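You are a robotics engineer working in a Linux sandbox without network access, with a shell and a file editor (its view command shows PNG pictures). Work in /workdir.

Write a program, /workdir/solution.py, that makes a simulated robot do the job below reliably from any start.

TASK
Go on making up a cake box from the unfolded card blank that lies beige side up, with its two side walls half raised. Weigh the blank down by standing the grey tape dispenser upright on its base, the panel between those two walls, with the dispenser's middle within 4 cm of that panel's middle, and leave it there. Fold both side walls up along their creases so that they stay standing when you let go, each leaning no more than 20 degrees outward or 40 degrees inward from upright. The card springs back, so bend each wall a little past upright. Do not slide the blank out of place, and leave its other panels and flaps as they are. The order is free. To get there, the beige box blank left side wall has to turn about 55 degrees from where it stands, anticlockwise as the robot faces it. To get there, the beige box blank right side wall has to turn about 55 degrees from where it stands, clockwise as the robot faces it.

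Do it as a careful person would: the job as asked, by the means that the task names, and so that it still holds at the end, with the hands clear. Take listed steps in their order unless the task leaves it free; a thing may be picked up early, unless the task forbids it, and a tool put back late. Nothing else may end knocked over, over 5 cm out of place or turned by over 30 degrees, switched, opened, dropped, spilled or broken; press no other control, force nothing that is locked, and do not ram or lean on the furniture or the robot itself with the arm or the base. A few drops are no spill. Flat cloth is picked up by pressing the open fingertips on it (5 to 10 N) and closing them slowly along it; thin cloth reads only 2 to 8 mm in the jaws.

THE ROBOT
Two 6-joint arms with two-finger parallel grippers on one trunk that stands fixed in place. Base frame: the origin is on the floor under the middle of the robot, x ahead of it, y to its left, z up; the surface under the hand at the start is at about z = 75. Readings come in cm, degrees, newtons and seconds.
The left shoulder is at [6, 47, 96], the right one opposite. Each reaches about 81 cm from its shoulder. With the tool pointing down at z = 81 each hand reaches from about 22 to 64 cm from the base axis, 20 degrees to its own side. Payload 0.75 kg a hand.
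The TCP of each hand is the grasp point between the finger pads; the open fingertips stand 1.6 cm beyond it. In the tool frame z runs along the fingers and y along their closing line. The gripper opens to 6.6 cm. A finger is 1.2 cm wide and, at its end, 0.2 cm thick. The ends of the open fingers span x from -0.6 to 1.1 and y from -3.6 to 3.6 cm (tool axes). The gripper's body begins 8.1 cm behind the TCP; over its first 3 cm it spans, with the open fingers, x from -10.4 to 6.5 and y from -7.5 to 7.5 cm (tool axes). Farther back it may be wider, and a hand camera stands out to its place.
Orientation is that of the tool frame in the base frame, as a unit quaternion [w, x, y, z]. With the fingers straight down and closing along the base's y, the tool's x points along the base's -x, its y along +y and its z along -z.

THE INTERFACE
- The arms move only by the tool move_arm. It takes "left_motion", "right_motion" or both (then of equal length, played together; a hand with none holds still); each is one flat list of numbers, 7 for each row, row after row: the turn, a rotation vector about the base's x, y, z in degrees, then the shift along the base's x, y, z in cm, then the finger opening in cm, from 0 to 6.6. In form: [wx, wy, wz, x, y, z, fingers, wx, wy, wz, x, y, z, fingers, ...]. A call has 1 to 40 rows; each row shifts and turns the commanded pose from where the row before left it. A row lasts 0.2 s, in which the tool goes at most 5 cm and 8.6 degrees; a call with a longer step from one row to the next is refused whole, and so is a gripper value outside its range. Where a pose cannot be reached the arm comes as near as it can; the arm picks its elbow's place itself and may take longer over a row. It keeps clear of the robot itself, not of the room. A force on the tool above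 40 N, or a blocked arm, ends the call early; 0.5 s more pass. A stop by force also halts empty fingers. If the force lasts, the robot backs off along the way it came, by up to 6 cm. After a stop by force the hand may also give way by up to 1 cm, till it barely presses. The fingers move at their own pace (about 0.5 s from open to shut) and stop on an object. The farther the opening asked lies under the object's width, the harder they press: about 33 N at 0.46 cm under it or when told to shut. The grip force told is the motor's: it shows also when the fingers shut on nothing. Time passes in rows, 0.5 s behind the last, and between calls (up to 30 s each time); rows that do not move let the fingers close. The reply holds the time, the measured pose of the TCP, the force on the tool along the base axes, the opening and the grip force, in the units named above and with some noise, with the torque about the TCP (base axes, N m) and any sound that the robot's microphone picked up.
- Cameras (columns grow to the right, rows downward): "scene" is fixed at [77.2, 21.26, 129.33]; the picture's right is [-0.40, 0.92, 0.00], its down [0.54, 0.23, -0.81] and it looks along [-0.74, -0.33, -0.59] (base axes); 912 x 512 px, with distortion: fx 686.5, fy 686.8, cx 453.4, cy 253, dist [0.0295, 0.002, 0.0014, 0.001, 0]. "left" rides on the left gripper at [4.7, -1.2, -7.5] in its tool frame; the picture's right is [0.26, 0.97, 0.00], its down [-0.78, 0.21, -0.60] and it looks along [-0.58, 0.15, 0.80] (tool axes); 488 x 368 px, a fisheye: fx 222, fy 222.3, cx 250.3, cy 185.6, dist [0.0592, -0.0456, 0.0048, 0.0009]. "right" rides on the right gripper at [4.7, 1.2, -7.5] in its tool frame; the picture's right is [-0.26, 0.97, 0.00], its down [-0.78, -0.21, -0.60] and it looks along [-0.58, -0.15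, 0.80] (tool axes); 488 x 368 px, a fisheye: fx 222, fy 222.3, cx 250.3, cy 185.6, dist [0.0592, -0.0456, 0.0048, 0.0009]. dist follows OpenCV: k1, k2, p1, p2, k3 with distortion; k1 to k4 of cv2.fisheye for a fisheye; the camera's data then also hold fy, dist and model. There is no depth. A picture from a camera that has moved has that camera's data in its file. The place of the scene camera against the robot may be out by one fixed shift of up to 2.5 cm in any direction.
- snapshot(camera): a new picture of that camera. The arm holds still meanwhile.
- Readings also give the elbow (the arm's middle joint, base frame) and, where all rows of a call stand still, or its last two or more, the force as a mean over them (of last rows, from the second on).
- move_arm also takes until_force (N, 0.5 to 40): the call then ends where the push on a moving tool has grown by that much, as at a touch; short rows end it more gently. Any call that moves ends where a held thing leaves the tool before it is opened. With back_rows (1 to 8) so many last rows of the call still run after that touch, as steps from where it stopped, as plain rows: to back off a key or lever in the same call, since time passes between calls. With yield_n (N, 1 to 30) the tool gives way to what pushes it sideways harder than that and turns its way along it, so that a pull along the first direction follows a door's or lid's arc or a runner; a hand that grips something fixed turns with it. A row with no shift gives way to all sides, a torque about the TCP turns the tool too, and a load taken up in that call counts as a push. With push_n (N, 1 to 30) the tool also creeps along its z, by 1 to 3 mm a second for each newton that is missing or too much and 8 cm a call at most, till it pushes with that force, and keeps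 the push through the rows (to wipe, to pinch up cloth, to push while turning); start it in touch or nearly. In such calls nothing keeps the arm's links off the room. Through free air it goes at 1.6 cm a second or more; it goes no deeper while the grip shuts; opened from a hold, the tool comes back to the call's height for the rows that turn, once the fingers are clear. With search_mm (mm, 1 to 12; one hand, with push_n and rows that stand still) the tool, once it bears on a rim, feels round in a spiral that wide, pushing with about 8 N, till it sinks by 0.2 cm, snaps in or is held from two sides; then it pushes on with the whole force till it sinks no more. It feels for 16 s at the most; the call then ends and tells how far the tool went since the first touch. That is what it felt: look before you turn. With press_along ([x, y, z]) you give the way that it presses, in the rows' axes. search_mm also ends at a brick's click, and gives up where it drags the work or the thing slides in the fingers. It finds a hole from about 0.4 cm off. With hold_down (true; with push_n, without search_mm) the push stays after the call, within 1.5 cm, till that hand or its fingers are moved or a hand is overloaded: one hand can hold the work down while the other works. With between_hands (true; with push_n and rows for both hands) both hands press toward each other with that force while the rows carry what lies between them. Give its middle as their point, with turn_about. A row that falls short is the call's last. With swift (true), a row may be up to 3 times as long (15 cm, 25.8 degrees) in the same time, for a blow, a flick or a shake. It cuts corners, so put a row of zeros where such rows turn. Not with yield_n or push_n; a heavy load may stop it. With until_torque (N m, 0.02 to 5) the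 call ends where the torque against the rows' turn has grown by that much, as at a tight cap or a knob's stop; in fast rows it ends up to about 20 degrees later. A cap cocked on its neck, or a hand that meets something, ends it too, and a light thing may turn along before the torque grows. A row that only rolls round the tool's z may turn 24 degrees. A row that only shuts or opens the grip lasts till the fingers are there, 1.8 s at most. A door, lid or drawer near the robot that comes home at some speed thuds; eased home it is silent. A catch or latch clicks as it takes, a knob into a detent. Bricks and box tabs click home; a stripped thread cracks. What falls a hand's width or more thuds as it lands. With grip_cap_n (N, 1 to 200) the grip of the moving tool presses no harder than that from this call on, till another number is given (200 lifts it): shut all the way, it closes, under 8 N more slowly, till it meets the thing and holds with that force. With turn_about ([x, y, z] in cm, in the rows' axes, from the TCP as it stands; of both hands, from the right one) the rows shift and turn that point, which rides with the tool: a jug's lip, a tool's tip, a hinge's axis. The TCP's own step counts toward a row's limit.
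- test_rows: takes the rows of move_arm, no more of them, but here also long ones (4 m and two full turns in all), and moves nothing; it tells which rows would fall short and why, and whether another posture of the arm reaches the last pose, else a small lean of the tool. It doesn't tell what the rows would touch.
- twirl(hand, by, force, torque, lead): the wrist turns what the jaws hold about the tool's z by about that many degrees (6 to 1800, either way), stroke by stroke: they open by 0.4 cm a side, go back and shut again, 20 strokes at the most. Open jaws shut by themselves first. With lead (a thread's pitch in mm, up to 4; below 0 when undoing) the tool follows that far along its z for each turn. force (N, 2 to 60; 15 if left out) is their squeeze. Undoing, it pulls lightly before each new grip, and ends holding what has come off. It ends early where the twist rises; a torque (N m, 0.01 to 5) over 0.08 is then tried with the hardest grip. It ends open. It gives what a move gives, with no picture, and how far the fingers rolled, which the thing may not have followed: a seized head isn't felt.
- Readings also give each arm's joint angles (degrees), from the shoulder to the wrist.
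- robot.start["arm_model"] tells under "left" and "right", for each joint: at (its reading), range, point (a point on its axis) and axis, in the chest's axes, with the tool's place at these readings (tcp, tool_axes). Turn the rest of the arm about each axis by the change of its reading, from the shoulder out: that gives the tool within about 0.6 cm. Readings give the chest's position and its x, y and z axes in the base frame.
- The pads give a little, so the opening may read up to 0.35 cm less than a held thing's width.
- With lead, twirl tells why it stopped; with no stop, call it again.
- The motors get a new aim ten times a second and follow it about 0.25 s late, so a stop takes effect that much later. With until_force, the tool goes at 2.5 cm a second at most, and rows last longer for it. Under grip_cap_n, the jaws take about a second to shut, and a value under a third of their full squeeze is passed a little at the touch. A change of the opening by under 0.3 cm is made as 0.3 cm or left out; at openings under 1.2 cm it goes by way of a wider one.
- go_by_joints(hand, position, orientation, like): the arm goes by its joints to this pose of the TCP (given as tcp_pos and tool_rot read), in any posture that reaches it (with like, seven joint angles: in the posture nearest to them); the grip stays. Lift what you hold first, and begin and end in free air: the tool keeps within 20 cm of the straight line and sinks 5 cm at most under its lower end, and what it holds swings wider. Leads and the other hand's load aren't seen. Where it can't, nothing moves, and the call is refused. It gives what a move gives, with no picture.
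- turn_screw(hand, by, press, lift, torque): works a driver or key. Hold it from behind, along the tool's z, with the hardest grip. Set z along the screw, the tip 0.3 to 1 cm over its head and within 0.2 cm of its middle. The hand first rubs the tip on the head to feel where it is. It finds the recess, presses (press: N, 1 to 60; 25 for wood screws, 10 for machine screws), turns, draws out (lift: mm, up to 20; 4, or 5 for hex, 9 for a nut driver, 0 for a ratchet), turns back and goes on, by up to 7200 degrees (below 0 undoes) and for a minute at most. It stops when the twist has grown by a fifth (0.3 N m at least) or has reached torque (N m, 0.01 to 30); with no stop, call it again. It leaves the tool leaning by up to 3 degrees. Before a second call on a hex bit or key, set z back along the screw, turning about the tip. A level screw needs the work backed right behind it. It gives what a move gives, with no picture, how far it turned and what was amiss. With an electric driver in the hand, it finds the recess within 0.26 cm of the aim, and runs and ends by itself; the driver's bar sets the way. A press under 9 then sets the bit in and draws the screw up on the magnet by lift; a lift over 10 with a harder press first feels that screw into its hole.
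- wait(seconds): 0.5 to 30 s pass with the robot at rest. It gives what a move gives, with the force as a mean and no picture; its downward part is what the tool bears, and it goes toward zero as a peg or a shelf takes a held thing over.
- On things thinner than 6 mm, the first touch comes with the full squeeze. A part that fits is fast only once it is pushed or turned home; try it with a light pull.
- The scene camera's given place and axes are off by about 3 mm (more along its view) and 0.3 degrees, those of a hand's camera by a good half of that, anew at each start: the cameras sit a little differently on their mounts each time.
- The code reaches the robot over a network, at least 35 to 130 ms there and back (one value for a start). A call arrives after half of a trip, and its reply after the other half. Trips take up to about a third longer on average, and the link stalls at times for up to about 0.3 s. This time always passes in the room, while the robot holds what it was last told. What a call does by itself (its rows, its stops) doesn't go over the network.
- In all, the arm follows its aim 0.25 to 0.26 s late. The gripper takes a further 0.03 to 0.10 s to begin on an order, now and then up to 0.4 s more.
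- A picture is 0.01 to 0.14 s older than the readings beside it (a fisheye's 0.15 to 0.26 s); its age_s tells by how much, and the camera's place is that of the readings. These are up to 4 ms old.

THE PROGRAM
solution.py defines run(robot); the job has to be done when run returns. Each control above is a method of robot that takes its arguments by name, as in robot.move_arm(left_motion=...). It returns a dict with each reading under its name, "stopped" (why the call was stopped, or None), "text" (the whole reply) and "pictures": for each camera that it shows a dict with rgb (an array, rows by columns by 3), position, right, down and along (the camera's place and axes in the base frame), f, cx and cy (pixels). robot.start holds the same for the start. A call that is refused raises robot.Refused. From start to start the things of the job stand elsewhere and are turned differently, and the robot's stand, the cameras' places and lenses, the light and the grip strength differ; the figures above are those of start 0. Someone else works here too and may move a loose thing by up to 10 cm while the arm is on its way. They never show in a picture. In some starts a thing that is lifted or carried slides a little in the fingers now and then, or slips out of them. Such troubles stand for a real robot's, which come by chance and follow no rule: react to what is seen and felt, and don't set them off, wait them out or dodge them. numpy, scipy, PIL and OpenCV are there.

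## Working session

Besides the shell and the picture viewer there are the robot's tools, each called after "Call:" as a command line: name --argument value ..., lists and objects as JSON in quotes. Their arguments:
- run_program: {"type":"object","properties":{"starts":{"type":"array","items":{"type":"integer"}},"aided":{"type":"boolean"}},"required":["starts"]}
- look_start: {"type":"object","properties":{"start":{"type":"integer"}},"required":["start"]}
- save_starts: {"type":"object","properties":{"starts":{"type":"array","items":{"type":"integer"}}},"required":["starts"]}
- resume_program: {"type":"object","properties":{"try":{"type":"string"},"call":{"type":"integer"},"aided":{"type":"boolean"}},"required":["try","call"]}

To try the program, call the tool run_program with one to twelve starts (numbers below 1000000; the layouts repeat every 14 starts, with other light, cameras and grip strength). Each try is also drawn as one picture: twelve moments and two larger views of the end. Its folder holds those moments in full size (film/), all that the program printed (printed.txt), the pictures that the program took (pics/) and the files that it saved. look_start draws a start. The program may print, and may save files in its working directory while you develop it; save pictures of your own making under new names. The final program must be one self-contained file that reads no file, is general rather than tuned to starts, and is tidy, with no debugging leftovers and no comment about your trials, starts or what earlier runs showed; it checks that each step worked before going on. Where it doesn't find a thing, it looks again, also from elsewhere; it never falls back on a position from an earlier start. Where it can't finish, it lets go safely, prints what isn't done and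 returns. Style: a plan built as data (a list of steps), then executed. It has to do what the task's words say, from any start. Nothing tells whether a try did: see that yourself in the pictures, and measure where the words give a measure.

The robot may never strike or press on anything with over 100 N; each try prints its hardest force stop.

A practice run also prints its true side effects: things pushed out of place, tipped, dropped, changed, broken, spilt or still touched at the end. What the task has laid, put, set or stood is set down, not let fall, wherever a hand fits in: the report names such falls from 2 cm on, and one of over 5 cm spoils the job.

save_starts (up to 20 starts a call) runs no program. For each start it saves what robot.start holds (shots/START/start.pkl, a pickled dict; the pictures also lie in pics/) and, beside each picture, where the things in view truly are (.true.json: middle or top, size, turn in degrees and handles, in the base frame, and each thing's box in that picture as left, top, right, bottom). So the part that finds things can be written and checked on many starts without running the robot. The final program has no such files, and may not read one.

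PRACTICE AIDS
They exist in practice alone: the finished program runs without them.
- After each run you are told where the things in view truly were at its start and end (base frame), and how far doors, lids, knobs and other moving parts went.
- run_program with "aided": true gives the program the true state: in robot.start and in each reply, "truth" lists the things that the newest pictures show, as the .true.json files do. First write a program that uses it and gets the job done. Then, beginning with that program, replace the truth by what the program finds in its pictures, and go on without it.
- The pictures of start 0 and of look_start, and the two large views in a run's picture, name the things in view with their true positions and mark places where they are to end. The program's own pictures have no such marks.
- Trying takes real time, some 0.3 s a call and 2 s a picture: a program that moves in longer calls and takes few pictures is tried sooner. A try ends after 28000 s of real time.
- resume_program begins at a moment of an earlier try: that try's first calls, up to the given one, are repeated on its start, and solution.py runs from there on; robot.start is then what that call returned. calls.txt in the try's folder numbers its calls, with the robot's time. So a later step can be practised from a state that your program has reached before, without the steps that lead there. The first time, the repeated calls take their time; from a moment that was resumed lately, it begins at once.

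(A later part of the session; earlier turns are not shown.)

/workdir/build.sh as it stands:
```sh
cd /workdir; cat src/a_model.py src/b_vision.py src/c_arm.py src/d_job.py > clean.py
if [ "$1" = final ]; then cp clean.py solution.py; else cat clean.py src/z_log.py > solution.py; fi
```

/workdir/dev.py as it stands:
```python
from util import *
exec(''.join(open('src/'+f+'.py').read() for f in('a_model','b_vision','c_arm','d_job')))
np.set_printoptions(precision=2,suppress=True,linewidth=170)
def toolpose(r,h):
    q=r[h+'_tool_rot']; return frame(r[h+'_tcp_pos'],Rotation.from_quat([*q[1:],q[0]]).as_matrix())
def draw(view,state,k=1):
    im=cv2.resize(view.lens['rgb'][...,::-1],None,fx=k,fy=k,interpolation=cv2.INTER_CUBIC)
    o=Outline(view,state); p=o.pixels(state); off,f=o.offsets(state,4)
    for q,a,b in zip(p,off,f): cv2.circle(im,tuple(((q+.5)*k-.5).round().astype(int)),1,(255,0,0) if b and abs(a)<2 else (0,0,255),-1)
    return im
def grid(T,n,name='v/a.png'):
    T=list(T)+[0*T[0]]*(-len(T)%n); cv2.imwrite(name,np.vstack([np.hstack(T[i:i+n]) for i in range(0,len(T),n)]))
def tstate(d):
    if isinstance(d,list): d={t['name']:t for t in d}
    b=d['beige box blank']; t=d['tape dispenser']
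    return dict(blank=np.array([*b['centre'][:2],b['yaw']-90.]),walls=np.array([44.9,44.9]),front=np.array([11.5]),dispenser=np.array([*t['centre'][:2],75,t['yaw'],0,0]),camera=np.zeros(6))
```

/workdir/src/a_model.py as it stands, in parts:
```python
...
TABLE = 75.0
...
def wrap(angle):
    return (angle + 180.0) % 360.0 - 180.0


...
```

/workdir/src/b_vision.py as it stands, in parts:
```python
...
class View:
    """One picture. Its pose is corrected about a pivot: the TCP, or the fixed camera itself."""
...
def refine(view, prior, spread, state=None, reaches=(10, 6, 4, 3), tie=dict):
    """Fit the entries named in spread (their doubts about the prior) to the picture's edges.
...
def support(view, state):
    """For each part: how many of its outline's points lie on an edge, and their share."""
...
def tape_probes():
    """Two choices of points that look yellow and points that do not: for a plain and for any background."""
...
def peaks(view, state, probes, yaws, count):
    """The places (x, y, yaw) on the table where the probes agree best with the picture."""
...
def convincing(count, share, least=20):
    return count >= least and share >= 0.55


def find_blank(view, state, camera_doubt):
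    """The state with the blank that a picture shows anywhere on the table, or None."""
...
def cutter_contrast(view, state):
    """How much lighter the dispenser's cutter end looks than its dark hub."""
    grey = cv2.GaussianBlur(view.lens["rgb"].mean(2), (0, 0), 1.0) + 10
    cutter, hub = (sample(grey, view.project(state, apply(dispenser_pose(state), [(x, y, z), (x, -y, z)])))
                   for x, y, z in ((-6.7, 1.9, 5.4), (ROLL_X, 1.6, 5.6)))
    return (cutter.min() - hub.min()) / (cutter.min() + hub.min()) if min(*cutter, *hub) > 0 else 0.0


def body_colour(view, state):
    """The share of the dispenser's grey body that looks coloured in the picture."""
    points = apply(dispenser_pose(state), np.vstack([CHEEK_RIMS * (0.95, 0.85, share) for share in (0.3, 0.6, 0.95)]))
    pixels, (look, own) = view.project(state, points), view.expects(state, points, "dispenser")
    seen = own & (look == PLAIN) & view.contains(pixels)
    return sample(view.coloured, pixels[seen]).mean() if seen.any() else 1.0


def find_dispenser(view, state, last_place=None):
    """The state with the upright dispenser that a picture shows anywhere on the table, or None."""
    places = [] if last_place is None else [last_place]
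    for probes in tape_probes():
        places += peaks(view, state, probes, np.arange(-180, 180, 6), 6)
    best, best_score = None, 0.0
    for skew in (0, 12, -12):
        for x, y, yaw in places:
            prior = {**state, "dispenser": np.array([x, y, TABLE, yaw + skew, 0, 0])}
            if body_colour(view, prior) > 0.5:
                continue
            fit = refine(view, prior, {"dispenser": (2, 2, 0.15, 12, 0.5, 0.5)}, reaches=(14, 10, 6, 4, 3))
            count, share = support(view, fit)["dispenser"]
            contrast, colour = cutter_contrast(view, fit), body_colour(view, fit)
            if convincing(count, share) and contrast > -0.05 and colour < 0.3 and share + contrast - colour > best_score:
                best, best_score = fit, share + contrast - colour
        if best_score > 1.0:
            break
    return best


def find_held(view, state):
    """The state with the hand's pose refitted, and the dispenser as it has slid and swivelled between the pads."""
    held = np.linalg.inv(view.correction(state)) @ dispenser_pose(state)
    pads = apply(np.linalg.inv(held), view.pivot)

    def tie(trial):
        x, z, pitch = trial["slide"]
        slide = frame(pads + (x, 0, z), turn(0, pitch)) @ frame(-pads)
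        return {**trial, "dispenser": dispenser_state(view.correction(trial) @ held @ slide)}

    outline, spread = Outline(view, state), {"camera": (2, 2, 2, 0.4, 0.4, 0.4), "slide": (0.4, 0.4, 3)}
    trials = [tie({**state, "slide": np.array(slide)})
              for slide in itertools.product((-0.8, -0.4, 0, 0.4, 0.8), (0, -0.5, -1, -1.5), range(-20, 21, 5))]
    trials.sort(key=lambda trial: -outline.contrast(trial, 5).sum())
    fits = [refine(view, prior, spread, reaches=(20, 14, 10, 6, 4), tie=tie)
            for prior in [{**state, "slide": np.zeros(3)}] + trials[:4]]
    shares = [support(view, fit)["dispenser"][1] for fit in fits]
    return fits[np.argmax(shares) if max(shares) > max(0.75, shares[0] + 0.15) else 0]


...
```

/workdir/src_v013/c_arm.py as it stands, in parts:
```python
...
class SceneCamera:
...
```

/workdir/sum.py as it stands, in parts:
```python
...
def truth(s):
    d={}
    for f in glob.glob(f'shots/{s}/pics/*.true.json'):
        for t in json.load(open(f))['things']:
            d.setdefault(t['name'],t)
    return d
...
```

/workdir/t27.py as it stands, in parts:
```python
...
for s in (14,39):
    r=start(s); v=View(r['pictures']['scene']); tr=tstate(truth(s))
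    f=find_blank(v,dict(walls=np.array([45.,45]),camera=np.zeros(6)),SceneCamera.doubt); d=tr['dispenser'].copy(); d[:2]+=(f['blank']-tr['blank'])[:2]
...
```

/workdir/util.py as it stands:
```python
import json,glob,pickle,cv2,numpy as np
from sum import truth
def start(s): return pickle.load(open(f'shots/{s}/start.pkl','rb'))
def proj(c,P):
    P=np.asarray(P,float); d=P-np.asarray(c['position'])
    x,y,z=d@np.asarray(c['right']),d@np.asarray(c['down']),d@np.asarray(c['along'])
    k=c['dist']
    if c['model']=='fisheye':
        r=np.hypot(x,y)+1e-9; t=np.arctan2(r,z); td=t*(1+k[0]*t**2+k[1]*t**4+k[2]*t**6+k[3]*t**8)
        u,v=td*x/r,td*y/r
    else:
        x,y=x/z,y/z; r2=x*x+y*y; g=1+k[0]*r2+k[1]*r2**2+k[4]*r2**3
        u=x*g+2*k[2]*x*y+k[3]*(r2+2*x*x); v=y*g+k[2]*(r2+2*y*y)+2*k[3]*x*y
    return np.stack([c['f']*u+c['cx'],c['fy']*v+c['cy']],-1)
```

```bash
cd /workdir && cat src/d_job.py
```

```text
# ---------------------------------------------------------------- planning the dispenser's way

GRASP_Z, GRASP_LEANS, GRASP_OFFSETS = 2.6, (0, 12, 20, 27, 33), (0, 1.5)
LOW_CARD, HEADROOM = 1.8, 2.0  # the height of the nearly flat panels, and of the carried dispenser over card
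LEAST_BEND = 100.0  # the dispenser must leave each wall room to be bent so far from flat
FRONT_LIMIT = -17.0  # how far before the base's middle the dispenser may stand, short of the table's edge
FOOT_CORNERS = np.array(rectangle(-DISPENSER_X, DISPENSER_X, -DISPENSER_Y, DISPENSER_Y))
FOOT_RIM = np.linspace(FOOT_CORNERS, np.roll(FOOT_CORNERS, 1, axis=0), 12).reshape(-1, 2)

# Strips in the blank's frame that run on toward the lid: where they begin in x, and their range in |y|.
WHOLE_BLANK = (-BASE_X - WALL, 0.0, BASE_Y + WALL)
SIDE_WALLS = (-BASE_X, BASE_Y, BASE_Y + WALL)

Transfer = namedtuple("Transfer", "cost arm grasp target")


def footprint(state, poses):
    """The x and y, in the blank's frame, of points round the foot of dispensers."""
    poses = np.linalg.inv(blank_pose(state)) @ poses
    return np.moveaxis(poses[..., :2, :2] @ FOOT_RIM.T + poses[..., :2, 3:], -2, 0)


def gap(state, poses, strip):
    """How far dispensers stay from a strip of the blank."""
    x, y = footprint(state, poses)
    return np.hypot(np.maximum(strip[0] - x, 0), np.abs(y) - np.clip(np.abs(y), *strip[1:])).min(-1)


def platform_gap(poses):
    return (poses[..., 0, :2] @ FOOT_CORNERS.T).min(-1) + poses[..., 0, 3] - PLATFORM_X


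def front_angle(state, poses):
    """The angle that standing dispensers leave the front wall at: it gives way as they overhang its crease."""
    x, y = footprint(state, poses)
    overhang = np.where((x > -BASE_X - WALL) & (np.abs(y) < BASE_Y + WALL), -BASE_X - x, 0).max(-1)
    return FRONT_ANGLE * np.clip(1 - overhang / 0.7, 0, 1)


def bend_room(state, poses, margin=0.0):
    """How far from flat each of the two walls can be bent before it comes within the margin of dispensers."""
    poses = np.linalg.inv(blank_pose(state)) @ poses
    x, y, z = np.moveaxis(poses[..., :3, :3] @ CHEEK_RIMS.T + poses[..., :3, 3:], -2, 0)
    angles = np.degrees([np.arctan2(z, SIDE[hand] * y + margin - BASE_Y) for hand in HANDS])
    return np.where(np.abs(x) < BASE_X + 0.5 + margin, angles, 180).min(-1)


def carry_height(state, poses):
    """How high the dispenser must be held to pass over the blank by way of these poses."""
    angles = np.radians(np.minimum(state["walls"], 90))
    wall_tops = (-BASE_X, BASE_Y + WALL * np.cos(angles).min() / 2, BASE_Y + WALL * np.cos(angles).max())
    crossing = gap(state, np.linspace(poses[:-1], poses[1:], 4), wall_tops).min() < 1.5
    return HEADROOM + max(LOW_CARD, crossing * WALL * np.sin(angles).max())


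def carry_path(arm, state, grasp, source, target):
    """The hand's way: along the table until the shoulder can lift, up as far as need be, and over to the target."""
    start = source @ grasp
    inward = -unit(arm.wrist(start) * (1, 1, 0))
    start = frame(inward * max(0, arm.lever(start) - arm.lift_lever + 0.01)) @ start
    path = np.array([start] + arm.swing(start, target @ grasp))
    return np.array([start, *raised(path, carry_height(state, path @ np.linalg.inv(grasp)))])


class Planner:
    """Finds the easiest route onto the base: one transfer, or two with a stop where one hold will not do."""

    def __init__(self, arms, state):
        self.state, self.source = state, dispenser_pose(state)
        self.holds = [(arm, frame(GRASP_Z * UP, turn(end)) @ tool_pose((-offset, 0, 0), 0, lean),
                       200 + 0.1 * lean ** 2 + 30 * offset)
                      for arm in arms for end in (0, 180) for lean in GRASP_LEANS for offset in GRASP_OFFSETS]

    def poses(self, x, y, yaw, tilt):
        """Dispensers at places in the blank's frame, tilted on a long edge."""
        poses = np.tile(np.eye(4), (len(x), 1, 1))
        poses[:, :3, :3] = Rotation.from_euler("ZX", np.column_stack([yaw, tilt]), degrees=True).as_matrix()
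        poses[:, :3, 3] = np.column_stack([x, y, DISPENSER_Y * np.abs(poses[:, 2, 1])])
        return blank_pose(self.state) @ poses

    def seats(self):
        """Ways to set the dispenser on the base, and their drawbacks.

        It is longer than the base, and should overhang the flat back wall rather than the raised front wall.
        An arm reaches farther if it sets the dispenser down a little askew, off the middle or near edge first.
        """
        x, y, skew, end, tilt = np.transpose(list(itertools.product(
            (1.5, -1.0), np.arange(-1.6, 1.7, 0.4), range(-24, 25, 6), (0, 180), range(-15, 16, 5))))
        standing = self.poses(x, y, end + skew, 0 * tilt)
        room = bend_room(self.state, standing, margin=0.5).min(0)
        drawbacks = (350 * (front_angle(self.state, standing) == 0) + 50 * y ** 2 + 0.2 * skew ** 2 + 0.7 * tilt ** 2
                     + 0.4 * np.maximum(LEAST_BEND + 12 - room, 0) ** 2)
        return self.poses(x, y, end + skew, tilt)[room > LEAST_BEND], drawbacks[room > LEAST_BEND]

    def stops(self):
        """Places to set the dispenser down on the way, and their drawbacks: near the table's edge, or on the card."""
        side = np.sign(footprint(self.state, self.source)[1].mean())
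        x, y, yaw = np.transpose(list(itertools.product(
            (FRONT_LIMIT, -15, -13, -10, -6, -3), (6, 10, 13, 15, 17, 18, 19, 20, 22, 25, 29), range(0, 360, 15))))
        poses = self.poses(x, side * y, yaw, 0 * yaw)
        drawbacks = 0.3 * np.maximum(-11 - x, 0) ** 4 + 600 * (gap(self.state, poses, WHOLE_BLANK) < 1.25)
        free = (gap(self.state, poses, SIDE_WALLS) > 1.25) & (platform_gap(poses) > 1)
        return poses[free], drawbacks[free]

    def placing(self, poses):
        """For each hold and each pose, the cost of setting the dispenser down there."""
        return np.array([arm.strain(poses @ grasp) for arm, grasp, _ in self.holds])

    def picking(self, poses):
        return self.placing(poses) + [drawback + 15 * np.maximum(arm.lever(poses @ grasp) - arm.lift_lever + 2, 0)
                                      for arm, grasp, drawback in self.holds]

    def slides(self, source, end):
        """Whether the dispenser can be drawn along the table that far without taking the blank with it."""
        room = np.clip(gap(self.state, source, WHOLE_BLANK) - 0.2, 0.1, 1.5)
        clear = gap(self.state, np.linspace(source, end, 6), WHOLE_BLANK).min() > room
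        on_table = footprint(self.state, end)[0].mean() > FRONT_LIMIT
        return np.linalg.norm(way(source, end)[3:]) < 1.0 or (clear and on_table)

    def transfer(self, source, targets, drawbacks):
        """The easiest pick and place to one of the targets, or None."""
        costs = self.picking(source[None]) + self.placing(targets) + drawbacks
        options = [(row[index], hold, index) for hold, row in enumerate(costs) for index in np.argsort(row)[:8]]
        for cost, hold, index in sorted(option for option in options if np.isfinite(option[0])):
            arm, grasp, _ = self.holds[hold]
            path = carry_path(arm, self.state, grasp, source, targets[index])
            carried = path @ np.linalg.inv(grasp)
            if (arm.carries(path) and self.slides(source, carried[0])
                    and platform_gap(carried).min() > min(0, platform_gap(source) - 0.3)):
                return Transfer(cost, arm, grasp, targets[index])
        return None

    def route(self):
        (seats, seat_drawbacks), (stops, stop_drawbacks) = self.seats(), self.stops()
        best = [self.transfer(self.source, seats, seat_drawbacks)]
        least = best[0].cost if best[0] else np.inf
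        bounds = ((self.picking(self.source[None]) + self.placing(stops)).min(0) + stop_drawbacks
                  + (self.picking(stops) + (self.placing(seats) + seat_drawbacks).min(1, keepdims=True)).min(0))
        for index in np.argsort(bounds):
            if bounds[index] >= least:
                break
            route = [self.transfer(self.source, stops[[index]], stop_drawbacks[index]),
                     self.transfer(stops[index], seats, seat_drawbacks)]
            if all(route) and route[0].cost + route[1].cost < least:
                best, least = route, route[0].cost + route[1].cost
        if not all(best):
            raise Trouble("no arm can take the dispenser to the base")
        return best


# ---------------------------------------------------------------- the job

SPRING_BACK = 17.0
WALL_AIM, WALL_LEAST, WALL_MOST = 96.0, 80.0, 122.0
PUSH_RADIUS, PUSH_LEAN = 5.0, 35.0
STANDING = (0.3, 0.3, 0.08, 1.5, 0.3, 0.3)  # doubt about the pose of a dispenser that stands where it was seen
SEARCH_PLACES = ((33, -32), (47, -28), (46, -14), (30, -14), (36, -1), (40, 12), (36, 28))


class Stance(namedtuple("Stance", "blank side skew dip")):
    """A hand facing a side wall from outside: turned by skew toward the lid, and leaning by dip more to reach far."""

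    def facing(self, out, height, lean):
        return self.blank @ tool_pose((0, self.side * (BASE_Y + out), height), self.side * (self.skew - 90), lean)

    def overlook(self, out=8.0):
        return self.facing(out, 14.5, 12 + self.dip)

    def tips(self, out, height):
        """The pose with the foremost fingertip so far out from the crease and so high."""
        lean = PUSH_LEAN + self.dip * np.clip((PUSH_RADIUS - 1 - out) / 6, 0, 1)
        return self.facing(out + 3.5 * np.sin(np.radians(self.skew)), height, lean) @ frame(-FINGERTIP)

    def sweep(self, first, last):
        """Poses that take the fingertips round the crease, between two angles from flat."""
        angles = np.radians(np.linspace(first, last, 2 + int(abs(last - first) / 12)))
        return [self.tips(PUSH_RADIUS * np.cos(angle), PUSH_RADIUS * np.sin(angle)) for angle in angles]


class Job:
    """The steps of the job. Each checks its own result, and leaves alone what it finds done."""

    def __init__(self, robot):
        self.scene = SceneCamera(robot)
        self.arms = {hand: Arm(robot, hand) for hand in HANDS}
        self.state = {"walls": np.array([45.0, 45.0])}
        self.calibrated = set()
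        self.home = None  # where the blank lay at first
        self.target = self.in_hand = None  # of the held dispenser: where it is bound, and its pose in the tool's frame

    # ---- looking

    def viewpoints(self, last_place):
        """Cameras to search with, one after another, each brought into place."""
        yield self.scene
        if last_place is not None:
            yield self.hover(*last_place[:2])
        self.park()
        yield self.scene
        for x, y in SEARCH_PLACES:
            yield self.hover(x, y)

    def hover(self, x, y):
        """Bring the nearer hand high over a place on the table."""
        arm = self.take("left" if y > 0 else "right")
        arm.travel(arm.drawn_in(tool_pose((x, y, TABLE + 22), -45 * SIDE[arm.hand])))
        return arm

    def survey(self):
        """Find the blank and the dispenser anew, wherever they are."""
        found = {"walls": self.state["walls"]}
        last_place = self.state["dispenser"][[0, 1, 3]] if "dispenser" in self.state else None
        for eye in self.viewpoints(last_place):
            view, state = eye.view(), {**found, "camera": eye.error}
            if "blank" not in found:
                state = find_blank(view, state, eye.doubt) or state
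            elif eye is not self.scene:
                fit = locate(view, state, {"camera": eye.doubt})
                state = fit if convincing(*support(view, fit)["blank"], least=60) else state
            if "dispenser" not in found:
                state = find_dispenser(view, state, last_place) or state
            eye.error = state.pop("camera")
            found = state
            if "blank" in found and "dispenser" in found:
                self.state = found
                return
        raise Trouble("the " + ("upright dispenser" if "blank" in found else "blank") + " is nowhere to be seen")

    def look(self, arm, part):
        """Measure where a hand truly is, from a picture that has to show that part where it is thought to be."""
        view = arm.view()
        spread = {"camera": arm.doubt, "dispenser": STANDING, "front": (2,)}
        fit = locate(view, {**self.state, "camera": arm.error}, spread)
        if not convincing(*support(view, fit)[part]):
            raise Trouble(f"the {part} is not where it was seen")
        self.adopt(arm, fit)
        return view

    def adopt(self, arm, fit):
        arm.error = fit["camera"]
        self.state = {key: fit[key] for key in self.state}

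    def park(self, hands=HANDS):
        for hand in hands:
            self.arms[hand].park()

    def take(self, hand):
        """The arm of that hand, with the other one out of its way."""
        self.park(set(HANDS) - {hand})
        return self.arms[hand]

    def stance(self, hand):
        """The easiest way for a hand to work on the wall on its side."""
        stances = [Stance(blank_pose(self.state), SIDE[hand], skew, dip) for skew in (0, 15, 30) for dip in (0, 10, 20)]
        return min(stances, key=lambda stance: 1.5 * (stance.skew + stance.dip) + self.arms[hand].strain(
            np.array([stance.overlook(), *stance.sweep(20, WALL_AIM + SPRING_BACK + 5)])).max())

    def calibrate(self, hand):
        """With the fingers seen against the blank, measure the camera's mount and the blank's place."""
        if hand in self.calibrated:
            return
        arm = self.take(hand)
        for out in (8, 10, 6.5):
            arm.travel(self.stance(hand).overlook(out))
            shift = finger_shift(arm.view(), arm.read)
            if shift is not None:
                arm.mount_error = arm.mount_error + shift
                break
        view, prior = arm.view(), {**self.state, "camera": arm.error}
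        del prior["dispenser"]
        doubt = 0.5 if self.calibrated else 1.5
        fit = locate(view, prior, {"blank": (doubt, doubt, 0.3), "front": (1,), "camera": arm.doubt})
        if not convincing(*support(view, fit)["blank"]):
            raise Trouble("the blank is not where it was seen")
        correction = blank_pose(fit) @ np.linalg.inv(blank_pose(prior))
        self.scene.error[3:5] += fit["blank"][:2] - prior["blank"][:2]
        self.adopt(arm, {**fit, "dispenser": dispenser_state(correction @ dispenser_pose(self.state))})
        self.home = fit["blank"]
        self.calibrated.add(hand)

    # ---- the dispenser

    def seated(self):
        """Whether the dispenser stands in the middle of the base and leaves the walls room to bend."""
        return (np.linalg.norm(self.state["dispenser"][:2] - self.state["blank"][:2]) < 3.4
                and bend_room(self.state, dispenser_pose(self.state)).min() > WALL_LEAST + SPRING_BACK)

    def weigh_down(self):
        for _ in range(5):
            if self.seated():
                return
            transfer = Planner(self.arms.values(), self.state).route()[0]
            arm, self.target = self.take(transfer.arm.hand), transfer.target
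            self.pick_up(arm, transfer.grasp)
            self.lift(arm)
            self.carry(arm)
            self.set_down(arm)
            self.look(arm, "dispenser")
        if not self.seated():
            raise Trouble("the dispenser does not stand in the middle of the base")

    def pick_up(self, arm, grasp):
        def above(height):
            return raised(dispenser_pose(self.state) @ grasp, height)

        def lined_up(height):
            step = way(arm.pose, above(height))
            along, across, up = np.abs(step[3:] @ dispenser_pose(self.state)[:3, :3])
            return across < 0.15 and along < 0.5 and up < 0.7 and np.linalg.norm(step[:3]) < 2.5

        arm.travel(above(9.0))
        self.look(arm, "dispenser")
        for height in (6.5, 4.5, 4.5, 4.5, 4.5, 4.5):
            arm.move([above(height)])
            self.look(arm, "dispenser")
            if lined_up(4.5):
                break
        else:
            raise Trouble("the fingers do not line up with the dispenser")
        for height in (1.8, 0.0):
            arm.move([above(height)], speed=0.8)
            if arm.pose[2, 3] - above(height)[2, 3] > 0.8:
                raise Trouble("a finger came down on the dispenser")
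        miss = way(grasp, np.linalg.inv(dispenser_pose(self.state)) @ arm.pose)
        self.in_hand = np.linalg.inv(stepped(grasp, miss * (0, 1, 0, 1, 0, 1)))  # the jaws even out the rest
        arm.grip(SHUT)
        if abs(arm.reading("gripper_width") - 2 * DISPENSER_Y) > 0.5:
            arm.grip(OPEN)
            raise Trouble("the fingers did not close on the dispenser's body")

    def check_hold(self, arm):
        """Measure how the dispenser sits in the fingers, and the hand's place if the blank shows past it."""
        if not arm.holding:
            raise Trouble("the dispenser has left the fingers")
        view = arm.view()
        prior = {**self.state, "dispenser": dispenser_state(arm.pose @ self.in_hand), "camera": arm.error}
        self.adopt(arm, find_held(view, prior))
        self.in_hand = np.linalg.inv(arm.pose) @ dispenser_pose(self.state)

    def held_over(self, arm):
        """The pose that the held dispenser would stand in if it were lowered straight down."""
        x, y, _, yaw, _, _ = dispenser_state(arm.pose @ self.in_hand)
        return frame((x, y, TABLE), turn(yaw))

    def held_height(self, arm):
        return apply(arm.pose @ self.in_hand, DISPENSER_POINTS)[:, 2].min() - TABLE

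    def path(self, arm):
        return carry_path(arm, self.state, np.linalg.inv(self.in_hand), self.held_over(arm), self.target)

    def lift(self, arm):
        start = self.path(arm)[0]
        if np.linalg.norm(way(arm.pose, start)[3:5]) > 1.0:
            arm.move([start])
        for _ in range(3):
            arm.move([raised(start, 2.5)], speed=0.8)
            if arm.pose[2, 3] > start[2, 3] + 1.9:
                self.state["front"] = np.array([FRONT_ANGLE])
                return
        arm.lift_lever = min(arm.lift_lever, arm.lever(start)) - 2.0
        raise Trouble(f"the {arm.hand} arm cannot lift the dispenser so far out")

    def carry(self, arm):
        for pose in self.path(arm)[1:]:
            if not arm.holding:
                raise Trouble("the dispenser has left the fingers")
            arm.move([pose])

    def set_down(self, arm):
        for height in (3.0, 1.0):
            self.check_hold(arm)
            if self.held_height(arm) > height:
                arm.move([raised(self.target @ np.linalg.inv(self.in_hand), height)])
        self.release(arm)

    def release(self, arm):
        """Lower the dispenser until the table bears it, open the fingers and lift them away."""
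        self.touch_down(arm)
        standing = self.held_over(arm)
        self.state.update(dispenser=dispenser_state(standing), front=front_angle(self.state, standing[None]))
        arm.grip(OPEN)
        arm.move([raised(arm.pose, 3.5)], speed=0.5)
        arm.rise()

    def touch_down(self, arm):
        """Go down in small steps until the hand no longer follows."""
        stalls = 0
        for _ in range(40):
            before = arm.pose[2, 3]
            arm.drive([raised(arm.command, -0.35)], rest=0)
            stalls = stalls + 1 if before - arm.pose[2, 3] < 0.15 else 0
            if stalls >= 2 and (self.held_height(arm) < 1.2 or arm.reading("contact_force")[2] > 18):
                return
        raise Trouble("the dispenser does not come down on the table")

    # ---- the walls

    def measure_wall(self, hand):
        arm = self.take(hand)
        arm.travel(self.stance(hand).overlook())
        view = self.look(arm, "blank")
        self.adopt(arm, find_wall(view, {**self.state, "camera": arm.error}, hand))
        return self.state["walls"][HANDS.index(hand)]

    def push_wall(self, hand, angle, bend):
        """Slip the fingertips under a wall, sweep it round its crease to bend, and let it spring back."""
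        arm, stance = self.arms[hand], self.stance(hand)
        entry = np.clip(angle - 14, 9, 60)
        arm.move([stance.tips(8.5, 7)], speed=2.5)
        self.look(arm, "blank")
        arm.move([stance.tips(8.2, PUSH_RADIUS * np.sin(np.radians(entry)))])
        arm.move(stance.sweep(entry, 80), speed=0.7)
        arm.move(stance.sweep(80, bend)[1:], speed=0.7)
        self.state["walls"][HANDS.index(hand)] = bend - SPRING_BACK
        arm.move(stance.sweep(bend, 70)[1:] + [stance.tips(7, 6)])

    def fold(self, hand):
        angle = self.measure_wall(hand)
        if not self.seated():
            raise Trouble("the blank is not weighed down")
        room = bend_room(self.state, dispenser_pose(self.state))[HANDS.index(hand)]
        for extra in (0, 6, 12):
            if angle >= WALL_LEAST:
                break
            self.push_wall(hand, angle, min(WALL_AIM + SPRING_BACK, room) + extra)
            angle = self.measure_wall(hand)
        if not WALL_LEAST <= angle <= WALL_MOST:
            raise Trouble(f"the wall stands at {angle:.0f} degrees from flat")

    # ---- ending and recovering

    def confirm(self):
        self.park()
        self.survey()
        if not self.seated():
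            raise Trouble("the dispenser does not stand in the middle of the base")
        if np.linalg.norm(self.state["blank"][:2] - self.home[:2]) > 3:
            raise Trouble("the blank no longer lies where it lay")

    def let_go(self):
        """Set a held dispenser down clear of the side walls, open the hands and lift them away."""
        for arm in self.arms.values():
            if arm.holding and gap(self.state, self.held_over(arm), SIDE_WALLS) < 0.3 and self.held_height(arm) > 2:
                self.carry(arm)
                self.set_down(arm)
            elif arm.holding:
                self.release(arm)
            elif arm.opening != OPEN:
                arm.grip(OPEN)
            arm.rise()


Step = namedtuple("Step", "name action arguments tries")

LET_GO = Step("have both hands empty and clear", Job.let_go, (), 5)
PLAN = [
    LET_GO,
    Step("find the blank and the dispenser", Job.survey, (), 2),
    Step("calibrate the left hand", Job.calibrate, ("left",), 3),
    Step("calibrate the right hand", Job.calibrate, ("right",), 3),
    Step("stand the dispenser on the base", Job.weigh_down, (), 8),
    Step("fold up the side wall on the robot's right", Job.fold, ("right",), 3),
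    Step("fold up the side wall on the robot's left", Job.fold, ("left",), 3),
    Step("check the result with the hands clear", Job.confirm, (), 2),
]


def run(robot):
    """Work through the plan. After a trouble, go through it again from the top, while that step has tries left."""
    job, failures = Job(robot), Counter()

    def works(step):
        try:
            step.action(job, *step.arguments)
            return True
        except (Trouble, robot.Refused) as trouble:
            print(f"{step.name}: {trouble}")
            failures[step] += 1
            return False

    while undone := list(itertools.dropwhile(works, PLAN)):
        if failures[undone[0]] >= undone[0].tries:
            works(LET_GO)
            print("Not done:", "; ".join(step.name for step in undone))
            return
    print("Done: the dispenser stands on the base and both side walls are up.")
```

```bash
cd /workdir && cat src/z_log.py t7.py; cat show.sh; ls runs | tail -20; nproc
```

```text
import pickle as _pk
np.set_printoptions(precision=2,suppress=True,linewidth=200)
_O=open('out.txt','w')
def _P(*a): print(len(_R.log)-1,*a,file=_O,flush=True)
class _Rec:
    def __init__(s,r): s._r=r; s.start=r.start; s.Refused=r.Refused; s.log=[('start',{},r.start)]
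    def __getattr__(s,n):
        def f(**k):
            x=getattr(s._r,n)(**k); s.log.append((n,k,x))
            if n=='move_arm':
                h='left' if 'left_motion' in k else 'right'
                _P('   mv',h[0],x['clock'],x[h+'_tcp_pos'],'F%.0f'%np.linalg.norm(x[h+'_contact_force']),x[h+'_contact_force'][2],'w',x[h+'_gripper_width'],x['stopped'] or '',[l for l in x['text'].split('\n') if 'sound' in l or 'heard' in l] or '')
            for t in x.get('truth',[]) if n=='snapshot' else []:
                if t['name']=='tape dispenser': _P('   true',t['centre'],t['yaw'],t['tilt'])
            return x
        return f
def _hook(n):
    f=getattr(Job,n)
    def g(s,*a):
        if n=='push_wall': _P(n,a)
        if n=='pick_up': _P(n,a[0].hand,dispenser_state(a[1])[3:5],'->',dispenser_state(np.linalg.inv(blank_pose(s.state))@s.target))
        pre=_pk.dumps((s.state,{h:(x.error,x.mount_error) for h,x in s.arms.items()},s.in_hand,s.scene.error))
        try: r=f(s,*a)
        finally: _S.append((len(_R.log)-1,n,_pk.loads(pre)))
        if n=='look': _P(' look',a[0].hand[0],a[0].error,[(c,round(float(b),2)) for c,b in support(r,{**s.state,'camera':a[0].error}).values()],'rel',(np.linalg.inv(dispenser_pose(s.state))@a[0].pose)[:3,3],'fr',s.state['front'])
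        if n=='check_hold': _P(' hold',a[0].error,s.state['dispenser'],'tcp in disp',np.linalg.inv(s.in_hand)[:3,3],np.linalg.inv(s.in_hand)[:3,2])
        if n=='survey': _P('survey',s.state)
        if n=='measure_wall': _P('wall',a,round(r,1))
        if n=='touch_down': _P('touch',dispenser_state(a[0].pose@s.in_hand))
        if n=='calibrate': _P('cal',a,s.arms[a[0]].mount_error,s.arms[a[0]].error,s.state['blank'])
        return r
    setattr(Job,n,g)
    PLAN[:]=[p._replace(action=g) if p.action is f else p for p in PLAN]
for _n in 'pick_up carry set_down push_wall look check_hold survey measure_wall touch_down calibrate'.split(): _hook(_n)
_mv=Arm.move
def _move(s,poses,speed=1.2):
    _mv(s,poses,speed); _P('      miss',way(poses[-1],s.pose),'span %.1f'%np.linalg.norm(s.wrist(s.read)))
Arm.move=_move
_run=run; _S=[]
def run(robot):
    global _R
    _R=_Rec(robot)
    try: _run(_R)
    finally: _pk.dump(_R.log,open('log.pkl','wb')); _pk.dump(_S,open('states.pkl','wb'))
import os; os.environ['OMP_NUM_THREADS']='1'; os.environ['OPENBLAS_NUM_THREADS']='1'
from dev import *
import time,types,sys
from multiprocessing import Pool
def desc(p,st):
    o=[]; B=blank_pose(st); src=dispenser_pose(st)
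    for x in p:
        path=carry_path(x.arm,st,x.grasp,src,x.target)
        o.append(f"{x.arm.hand[0]} c{x.cost:.0f} L{np.degrees(np.arccos(-x.grasp[2,2])):.0f} e{abs(heading(x.grasp)):.0f} {dispenser_state(np.linalg.inv(B)@x.target)[[0,1,3,5]].round(1).tolist()} sp {np.linalg.norm(x.arm.wrist(src@x.grasp)):.1f} {np.linalg.norm(x.arm.wrist(x.target@x.grasp)):.1f} lev {x.arm.lever(src@x.grasp):.1f} h{path[1,2,3]-path[0,2,3]:.0f}"); src=x.target
    return ' | '.join(o)
def plan(s,st):
    rb=types.SimpleNamespace(start=start(s)); A=[Arm(rb,h) for h in HANDS]; t=time.time()
    try: p=Planner(A,st).route()
    except Trouble: return f'{s} {st["blank"][:2]} {st["dispenser"][[0,1,3]]} none {time.time()-t:.1f}s'
    return f'{s} {st["blank"][:2]} '+desc(p,st)+f' {time.time()-t:.1f}s'
def f(s): return plan(s,tstate(truth(s)))
if __name__=='__main__': print('\n'.join(Pool().map(f,range(14))))
sed -e 's/stopped in row \([0-9]*\) ([a-z]* hand): the force on the tool passed.*/STOP\1/' -e 's/array//g' runs/$1/out.txt | awk -v a=$2 -v b=$3 '$1>=a && $1<=b' | awk '{if($2=="miss"){ $1=""; printf "%s",$0} else printf "\n%s",$0}' | tr -s ' ' | cut -c1-190; echo
002_start2
003_start10
004_start10
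006_start4
007_start1
008_start4
008_start6
008_start7
009_start4
009_start6
010_start3
010_start8
011_start11
011_start3
012_start11
012_start3
013_start14
013_start15
013_start16
013_start19
2
```

```bash
cd /workdir && cat dev.py | head -60; cat > t28.py <<'E'
from t7 import *
def f(s):
    r=start(s); v=View(r['pictures']['scene']); tr=tstate(truth(s))
    f=find_blank(v,dict(walls=np.array([45.,45]),camera=np.zeros(6)),SceneCamera.doubt); d=tr['dispenser'].copy(); d[:2]+=(f['blank']-tr['blank'])[:2]
    o=[]
    for probes in tape_probes():
        P=peaks(v,f,probes,np.arange(-180,180,6),60)
        good=[i for i,(x,y,yaw) in enumerate(P) if np.hypot(x-d[0],y-d[1])<3 and abs(wrap(yaw-d[3]))<20]
        passed=[i for i,(x,y,yaw) in enumerate(P) if body_colour(v,{**f,'dispenser':np.array([x,y,TABLE,yaw,0,0])})<=0.5]
        o.append((len(P),good[:2],[passed.index(g) if g in passed else None for g in good[:2]],len(passed)))
    return s,o
if __name__=='__main__':
    for r in Pool().map(f,range(40)): print(r)
E
sh build.sh; time python3 t28.py
```

```text
from util import *
exec(''.join(open('src/'+f+'.py').read() for f in('a_model','b_vision','c_arm','d_job')))
np.set_printoptions(precision=2,suppress=True,linewidth=170)
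def toolpose(r,h):
    q=r[h+'_tool_rot']; return frame(r[h+'_tcp_pos'],Rotation.from_quat([*q[1:],q[0]]).as_matrix())
def draw(view,state,k=1):
    im=cv2.resize(view.lens['rgb'][...,::-1],None,fx=k,fy=k,interpolation=cv2.INTER_CUBIC)
    o=Outline(view,state); p=o.pixels(state); off,f=o.offsets(state,4)
    for q,a,b in zip(p,off,f): cv2.circle(im,tuple(((q+.5)*k-.5).round().astype(int)),1,(255,0,0) if b and abs(a)<2 else (0,0,255),-1)
    return im
def grid(T,n,name='v/a.png'):
    T=list(T)+[0*T[0]]*(-len(T)%n); cv2.imwrite(name,np.vstack([np.hstack(T[i:i+n]) for i in range(0,len(T),n)]))
def tstate(d):
    if isinstance(d,list): d={t['name']:t for t in d}
    b=d['beige box blank']; t=d['tape dispenser']
    return dict(blank=np.array([*b['centre'][:2],b['yaw']-90.]),walls=np.array([44.9,44.9]),front=np.array([11.5]),dispenser=np.array([*t['centre'][:2],75,t['yaw'],0,0]),camera=np.zeros(6))
(0, [(60, [0], [0], 21), (60, [0], [0], 26)])
(1, [(60, [0, 1], [0, 1], 23), (60, [1, 2], [1, 2], 28)])
(2, [(60, [0, 1], [0, 1], 14), (60, [2], [0], 29)])
(3, [(60, [1, 2], [0, 1], 26), (60, [12], [6], 32)])
(4, [(60, [1], [1], 33), (60, [5], [5], 42)])
(5, [(60, [0], [0], 19), (60, [1], [1], 23)])
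(6, [(60, [1], [1], 31), (60, [15], [12], 37)])
(7, [(60, [0], [0], 39), (60, [1], [1], 47)])
(8, [(60, [2], [0], 20), (60, [2], [0], 38)])
(9, [(60, [2, 3], [2, 3], 32), (60, [], [], 40)])
(10, [(60, [1], [1], 37), (60, [0], [0], 43)])
(11, [(60, [2, 3], [2, 3], 27), (60, [2, 3], [2, 3], 40)])
(12, [(60, [0], [0], 16), (60, [0], [0], 32)])
(13, [(60, [6], [1], 20), (60, [5], [0], 33)])
(14, [(60, [6], [1], 17), (60, [11], [6], 38)])
(15, [(60, [0, 1], [0, 1], 23), (60, [0, 4], [0, 2], 37)])
(16, [(60, [0, 1], [0, 1], 25), (60, [1], [1], 25)])
(17, [(60, [0], [0], 24), (60, [0], [0], 42)])
(18, [(60, [0, 1], [0, 1], 22), (60, [0, 1], [0, 1], 38)])
(19, [(60, [4, 5], [4, 5], 36), (60, [4, 5], [4, 5], 47)])
(20, [(60, [2, 3], [0, 1], 35), (60, [2], [0], 38)])
(21, [(60, [0], [0], 19), (60, [4, 5], [1, 2], 32)])
(22, [(60, [4], [0], 17), (60, [4], [0], 30)])
(23, [(60, [0, 1], [0, 1], 30), (60, [], [], 47)])
(24, [(60, [1], [0], 33), (60, [1], [0], 30)])
(25, [(60, [0], [0], 27), (60, [3], [3], 39)])
(26, [(60, [2, 3], [2, 3], 23), (60, [0], [0], 26)])
(27, [(60, [4], [4], 31), (60, [2], [2], 41)])
(28, [(60, [0], [0], 19), (60, [0], [0], 26)])
(29, [(60, [1, 2], [1, 2], 26), (60, [4, 5], [4, 5], 33)])
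(30, [(60, [0], [0], 33), (60, [0], [0], 44)])
(31, [(60, [4, 5], [0, 1], 24), (60, [2], [0], 23)])
(32, [(60, [2], [2], 32), (60, [3], [3], 45)])
(33, [(60, [0], [0], 24), (60, [0, 6], [0, 4], 32)])
(34, [(60, [0], [0], 28), (60, [1], [1], 38)])
(35, [(60, [0], [0], 22), (60, [1], [1], 30)])
(36, [(60, [0], [0], 31), (60, [0], [0], 53)])
(37, [(60, [5], [1], 20), (60, [3, 22], [0, 13], 34)])
(38, [(60, [0], [0], 36), (60, [1], [1], 54)])
(39, [(60, [7], [0], 18), (60, [7], [2], 43)])
real	0m26.425s
user	0m50.459s
sys	0m0.664s
```

```bash
cd /workdir && python3 - <<'E'
p='src/b_vision.py'; s=open(p).read()
a=s.index('def find_dispenser'); b=s.index('def find_held')
s=s[:a]+'''def find_dispenser(view, state, last_place=None):
    """The state with the upright dispenser that a picture shows anywhere on the table, or None."""
    def standing(x, y, yaw):
        return {**state, "dispenser": np.array([x, y, TABLE, yaw, 0, 0])}

    places = [] if last_place is None else [last_place]
    for probes in tape_probes():
        likely = peaks(view, state, probes, np.arange(-180, 180, 6), 30)
        places += itertools.islice((place for place in likely if body_colour(view, standing(*place)) < 0.5), 7)
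    best, best_score, spread = None, 0.0, {"dispenser": (2, 2, 0.15, 12, 0.5, 0.5)}
    for skew in (0, 12, -12):
        for x, y, yaw in places:
            fit = refine(view, standing(x, y, yaw + skew), spread, reaches=(14, 10, 6, 4, 3))
            count, share = support(view, fit)["dispenser"]
            contrast, colour = cutter_contrast(view, fit), body_colour(view, fit)
            score = share + contrast - colour
            if convincing(count, share) and contrast > -0.05 and colour < 0.3 and score > best_score:
                best, best_score = fit, score
        if best_score > 1.0:
            break
    return best


'''+s[b:]
open(p,'w').write(s)
E
sh build.sh; time python3 t5.py; time python3 fake.py 3 "mover(3,-8,20)" slip stop | tail -15; time python3 fake.py 6 blind | tail
```

```text
missed []
[ 0.   -1.81 -1.6  -0.33 -0.81 -0.21 -0.04 -0.62  0.68  0.  ]
[39.    1.19  1.28  0.35 10.92  0.15  0.09  0.74  1.    0.03]
[11.54  0.84  0.88  0.15  1.75  0.08  0.03  0.32  0.05  0.01]
  EVENT move 18
stand the dispenser on the base: the dispenser is not where it was seen
stand the dispenser on the base: the fingers did not close on the dispenser's body
stand the dispenser on the base: the fingers did not close on the dispenser's body
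stand the dispenser on the base: the fingers did not close on the dispenser's body
stand the dispenser on the base: the fingers did not close on the dispenser's body
stand the dispenser on the base: the fingers did not close on the dispenser's body
stand the dispenser on the base: the fingers did not close on the dispenser's body
stand the dispenser on the base: the fingers did not close on the dispenser's body
Not done: stand the dispenser on the base; fold up the side wall on the robot's right; fold up the side wall on the robot's left; check the result with the hands clear
3 104 calls [  1.4 -33.8   0.  -30.    0.    0. ] [44.9 44.9] [] 72
  EVENT blind 1
  grip right
  released [ 31.02  -2.45  75.05 -30.01   0.36  -0.09]
  grip left
  released [45.35 16.68 75.03  0.23 -0.13 -0.25]
  push right 45.0 113
  push left 45.0 113
Done: the dispenser stands on the base and both side walls are up.
6 114 calls [1.45 0.08 0.   0.23 0.   0.  ] [96. 96.] [] 26
real	0m52.828s
user	1m36.553s
sys	0m5.848s

real	1m12.425s
user	1m2.490s
sys	0m9.937s

real	0m26.228s
user	0m25.899s
sys	0m0.337s
```

```bash
cd /workdir && cat fake.py; cat > t29.py <<'E'
from t7 import *
def f(s):
    r=start(s); v=View(r['pictures']['scene']); tr=tstate(truth(s))
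    f=find_blank(v,dict(walls=np.array([45.,45]),camera=np.zeros(6)),SceneCamera.doubt)
    return s,round(float(f['front'][0]),1)
if __name__=='__main__':
    print(Pool().map(f,range(40)))
E
python3 t29.py
```

```text
import os; os.environ['OMP_NUM_THREADS']='1'; os.environ['OPENBLAS_NUM_THREADS']='1'
import dev,sys,time
from dev import *
dev.SLACK*=0; dev.SLACK_PER_CM*=0
class Fake:
    class Refused(Exception): pass
    def __init__(s,n,events=()):
        s.start=start(n); s.st=tstate(truth(n)); s.pose={h:toolpose(s.start,h) for h in HANDS}; s.cmd=dict(s.pose); s.w={h:6.6 for h in HANDS}
        s.mount={h:np.linalg.inv(s.pose[h])@camera_pose(s.start['pictures'][h]) for h in HANDS}; s.held=None; s.n=0; s.events=list(events); s.rays={}
    def ev(s):
        s.n+=1
        for e in s.events[:1]:
            r=e(s)
            if r: s.events.pop(0); print('  EVENT',e.__name__,s.n); return r
    def snapshot(s,camera):
        s.ev(); p=dict(s.start['pictures'][camera]); H,W=p['rgb'].shape[:2]
        C=camera_pose(p) if camera=='scene' else s.pose[camera]@s.mount[camera]
        p.update(position=C[:3,3],right=C[:3,0],down=C[:3,1],along=C[:3,2])
        if camera not in s.rays:
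            K=np.array([[p['f'],0,p['cx']],[0,p['fy'],p['cy']],[0,0,1]]); u=np.stack(np.meshgrid(np.arange(W//2)*2+.5,np.arange(H//2)*2+.5),-1).reshape(-1,1,2)
            q=(cv2.fisheye.undistortPoints if camera!='scene' else cv2.undistortPoints)(u,K,np.array(p['dist']))[:,0]; s.rays[camera]=unit(np.c_[q,np.ones(len(q))])
        v=View(p); m,names=v.mesh(s.st); R=s.rays[camera]@C[:3,:3].T
        o=[m.cast(C[:3,3],r) for r in np.array_split(R,60)]; look=np.concatenate([x[0] for x in o]); idx=np.concatenate([x[2] for x in o])
        im=np.full((len(R),3),60,np.uint8); im[idx>=0]=(2,50,30); im[(idx>=0)&(names[idx]=='dispenser')]=130; im[look==YELLOW]=(215,180,115)
        if camera=='scene' and getattr(s,'blind',0): im[:]=60
        p['rgb']=cv2.resize(im.reshape(H//2,W//2,3),(W,H)); return {'pictures':{camera:p}}
    def move_arm(s,**k):
        (key,rows),=k.items(); h=key.split('_')[0]; rows=np.array(rows).reshape(-1,7); assert len(rows)<=40; F=0
        for r in rows:
            assert np.linalg.norm(r[:3])<8.6 and np.linalg.norm(r[3:6])<5
            s.cmd[h]=s.pose[h]=stepped(s.cmd[h],r[:6])
            if r[6]==0 and s.w[h]==6.6:
                ok=np.linalg.norm(s.pose[h][:3,3]-apply(dispenser_pose(s.st),[0,0,2.6]))<1; s.w[h]=5.78 if ok else 0
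                if ok: s.held=(h,np.linalg.inv(s.pose[h])@dispenser_pose(s.st)); print('  grip',h)
            if r[6]==6.6:
                s.w[h]=6.6
                if s.held and s.held[0]==h: s.drop()
            if s.held and s.held[0]==h:
                low=apply(s.cmd[h]@s.held[1],DISPENSER_POINTS)[:,2].min()-75; F=17*max(0,-low)
                s.pose[h]=raised(s.cmd[h],max(0,-low)); s.st['dispenser']=dispenser_state(s.pose[h]@s.held[1])
            if not np.isfinite(s.arms[h].strain(s.pose[h][None])[0]): s.bad=getattr(s,'bad',[])+[(s.n,h)]
        e=s.ev(); q=Rotation.from_matrix(s.pose[h][:3,:3]).as_quat()
        if isinstance(e,str): s.cmd[h]=s.pose[h]
        return {**s.start,h+'_tcp_pos':s.pose[h][:3,3],h+'_tool_rot':np.roll(q,1),h+'_gripper_width':s.w[h],h+'_contact_force':[0,0,F],'stopped':e if isinstance(e,str) else None}
    def drop(s):
        print('  released',s.st['dispenser']); s.st['dispenser'][[2,4,5]]=75,0,0; s.held=None
def mover(dx,dy,dyaw=0):
    def move(s):
        if min(np.linalg.norm(p[:3,3]-s.st['dispenser'][:3]) for p in s.pose.values())<12.5: s.st['dispenser']+=[dx,dy,0,dyaw,0,0]; return True
    return move
def slip(s):
    if s.held and s.st['dispenser'][2]>78: s.w[s.held[0]]=0; s.drop(); return 'stopped: slip'
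def stop(s):
    if s.held and s.st['dispenser'][2]>80 and gap(s.st,dispenser_pose(s.st),SIDE_WALLS)<.1: return 'stopped: force'
def blind(s): s.blind=1; return True
def go(n,events):
    rb=Fake(n,events); rb.arms={h:Arm(rb,h) for h in HANDS}; pw=Job.push_wall
    def push(job,hand,a,b): pw(job,hand,a,b); rb.st['walls'][HANDS.index(hand)]=b-17; print('  push',hand,a,round(b))
    Job.push_wall=push; t=time.time(); run(rb); Job.push_wall=pw
    print(n,rb.n,'calls',dispenser_state(np.linalg.inv(blank_pose(rb.st))@dispenser_pose(rb.st)),rb.st['walls'],sorted(set(getattr(rb,'bad',[]))),round(time.time()-t))
if __name__=='__main__': go(int(sys.argv[1]),eval('['+','.join(sys.argv[2:])+']'))
[(0, 12.2), (1, 11.3), (2, 11.8), (3, 11.9), (4, 10.9), (5, 11.6), (6, 12.0), (7, 11.1), (8, 12.1), (9, 11.1), (10, 11.2), (11, 11.7), (12, 11.0), (13, 11.9), (14, 22.4), (15, 12.0), (16, 11.6), (17, 11.3), (18, 11.9), (19, 12.1), (20, 11.8), (21, 11.8), (22, 11.7), (23, 11.3), (24, 11.5), (25, 11.2), (26, 11.8), (27, 11.8), (28, 11.0), (29, 10.7), (30, 11.1), (31, 12.0), (32, 10.7), (33, 11.4), (34, 11.0), (35, 11.1), (36, 11.5), (37, 12.1), (38, 11.7), (39, 12.0)]
```

```bash
cd /workdir && cat > t29.py <<'E'
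from t7 import *
s=14
r=start(s); v=View(r['pictures']['scene']); tr=tstate(truth(s))
f=find_blank(v,dict(walls=np.array([45.,45]),camera=np.zeros(6)),SceneCamera.doubt); print(f,tr,support(v,f))
g=refine(v,{**f,'front':np.array([11.5])},{"blank": (3, 3, 8), "front": (3,), "camera": SceneCamera.doubt}); print(g,support(v,g))
grid([draw(v,f,2)[200:900,400:1400],draw(v,g,2)[200:900,400:1400]],2)
E
python3 t29.py; sed -i 's/apply(dispenser_pose(s.st),\[0,0,2.6\]))<1;/apply(dispenser_pose(s.st),[0,0,2.6]))<2.2;/' fake.py
```

```text
{'walls': array([45., 45.]), 'camera': array([-0.08, -0.07,  0.  , -0.  ,  0.  ,  1.34]), 'blank': array([34.41,  8.57, -0.09]), 'front': array([22.42])} {'blank': array([33.4,  9.1,  0. ]), 'walls': array([44.9, 44.9]), 'front': array([11.5]), 'dispenser': array([ 30. , -15.8,  75. , -12. ,   0. ,   0. ]), 'camera': array([0., 0., 0., 0., 0., 0.])} {'blank': (244, np.float64(0.8621908127208481)), 'right wall': (41, np.float64(1.0)), 'left wall': (32, np.float64(1.0))}
{'walls': array([45., 45.]), 'camera': array([-0.1 , -0.07,  0.  , -0.  ,  0.  ,  1.32]), 'blank': array([34.41,  8.55, -0.08]), 'front': array([22.52])} {'blank': (242, np.float64(0.8551236749116607)), 'right wall': (41, np.float64(1.0)), 'left wall': (32, np.float64(1.0))}
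```

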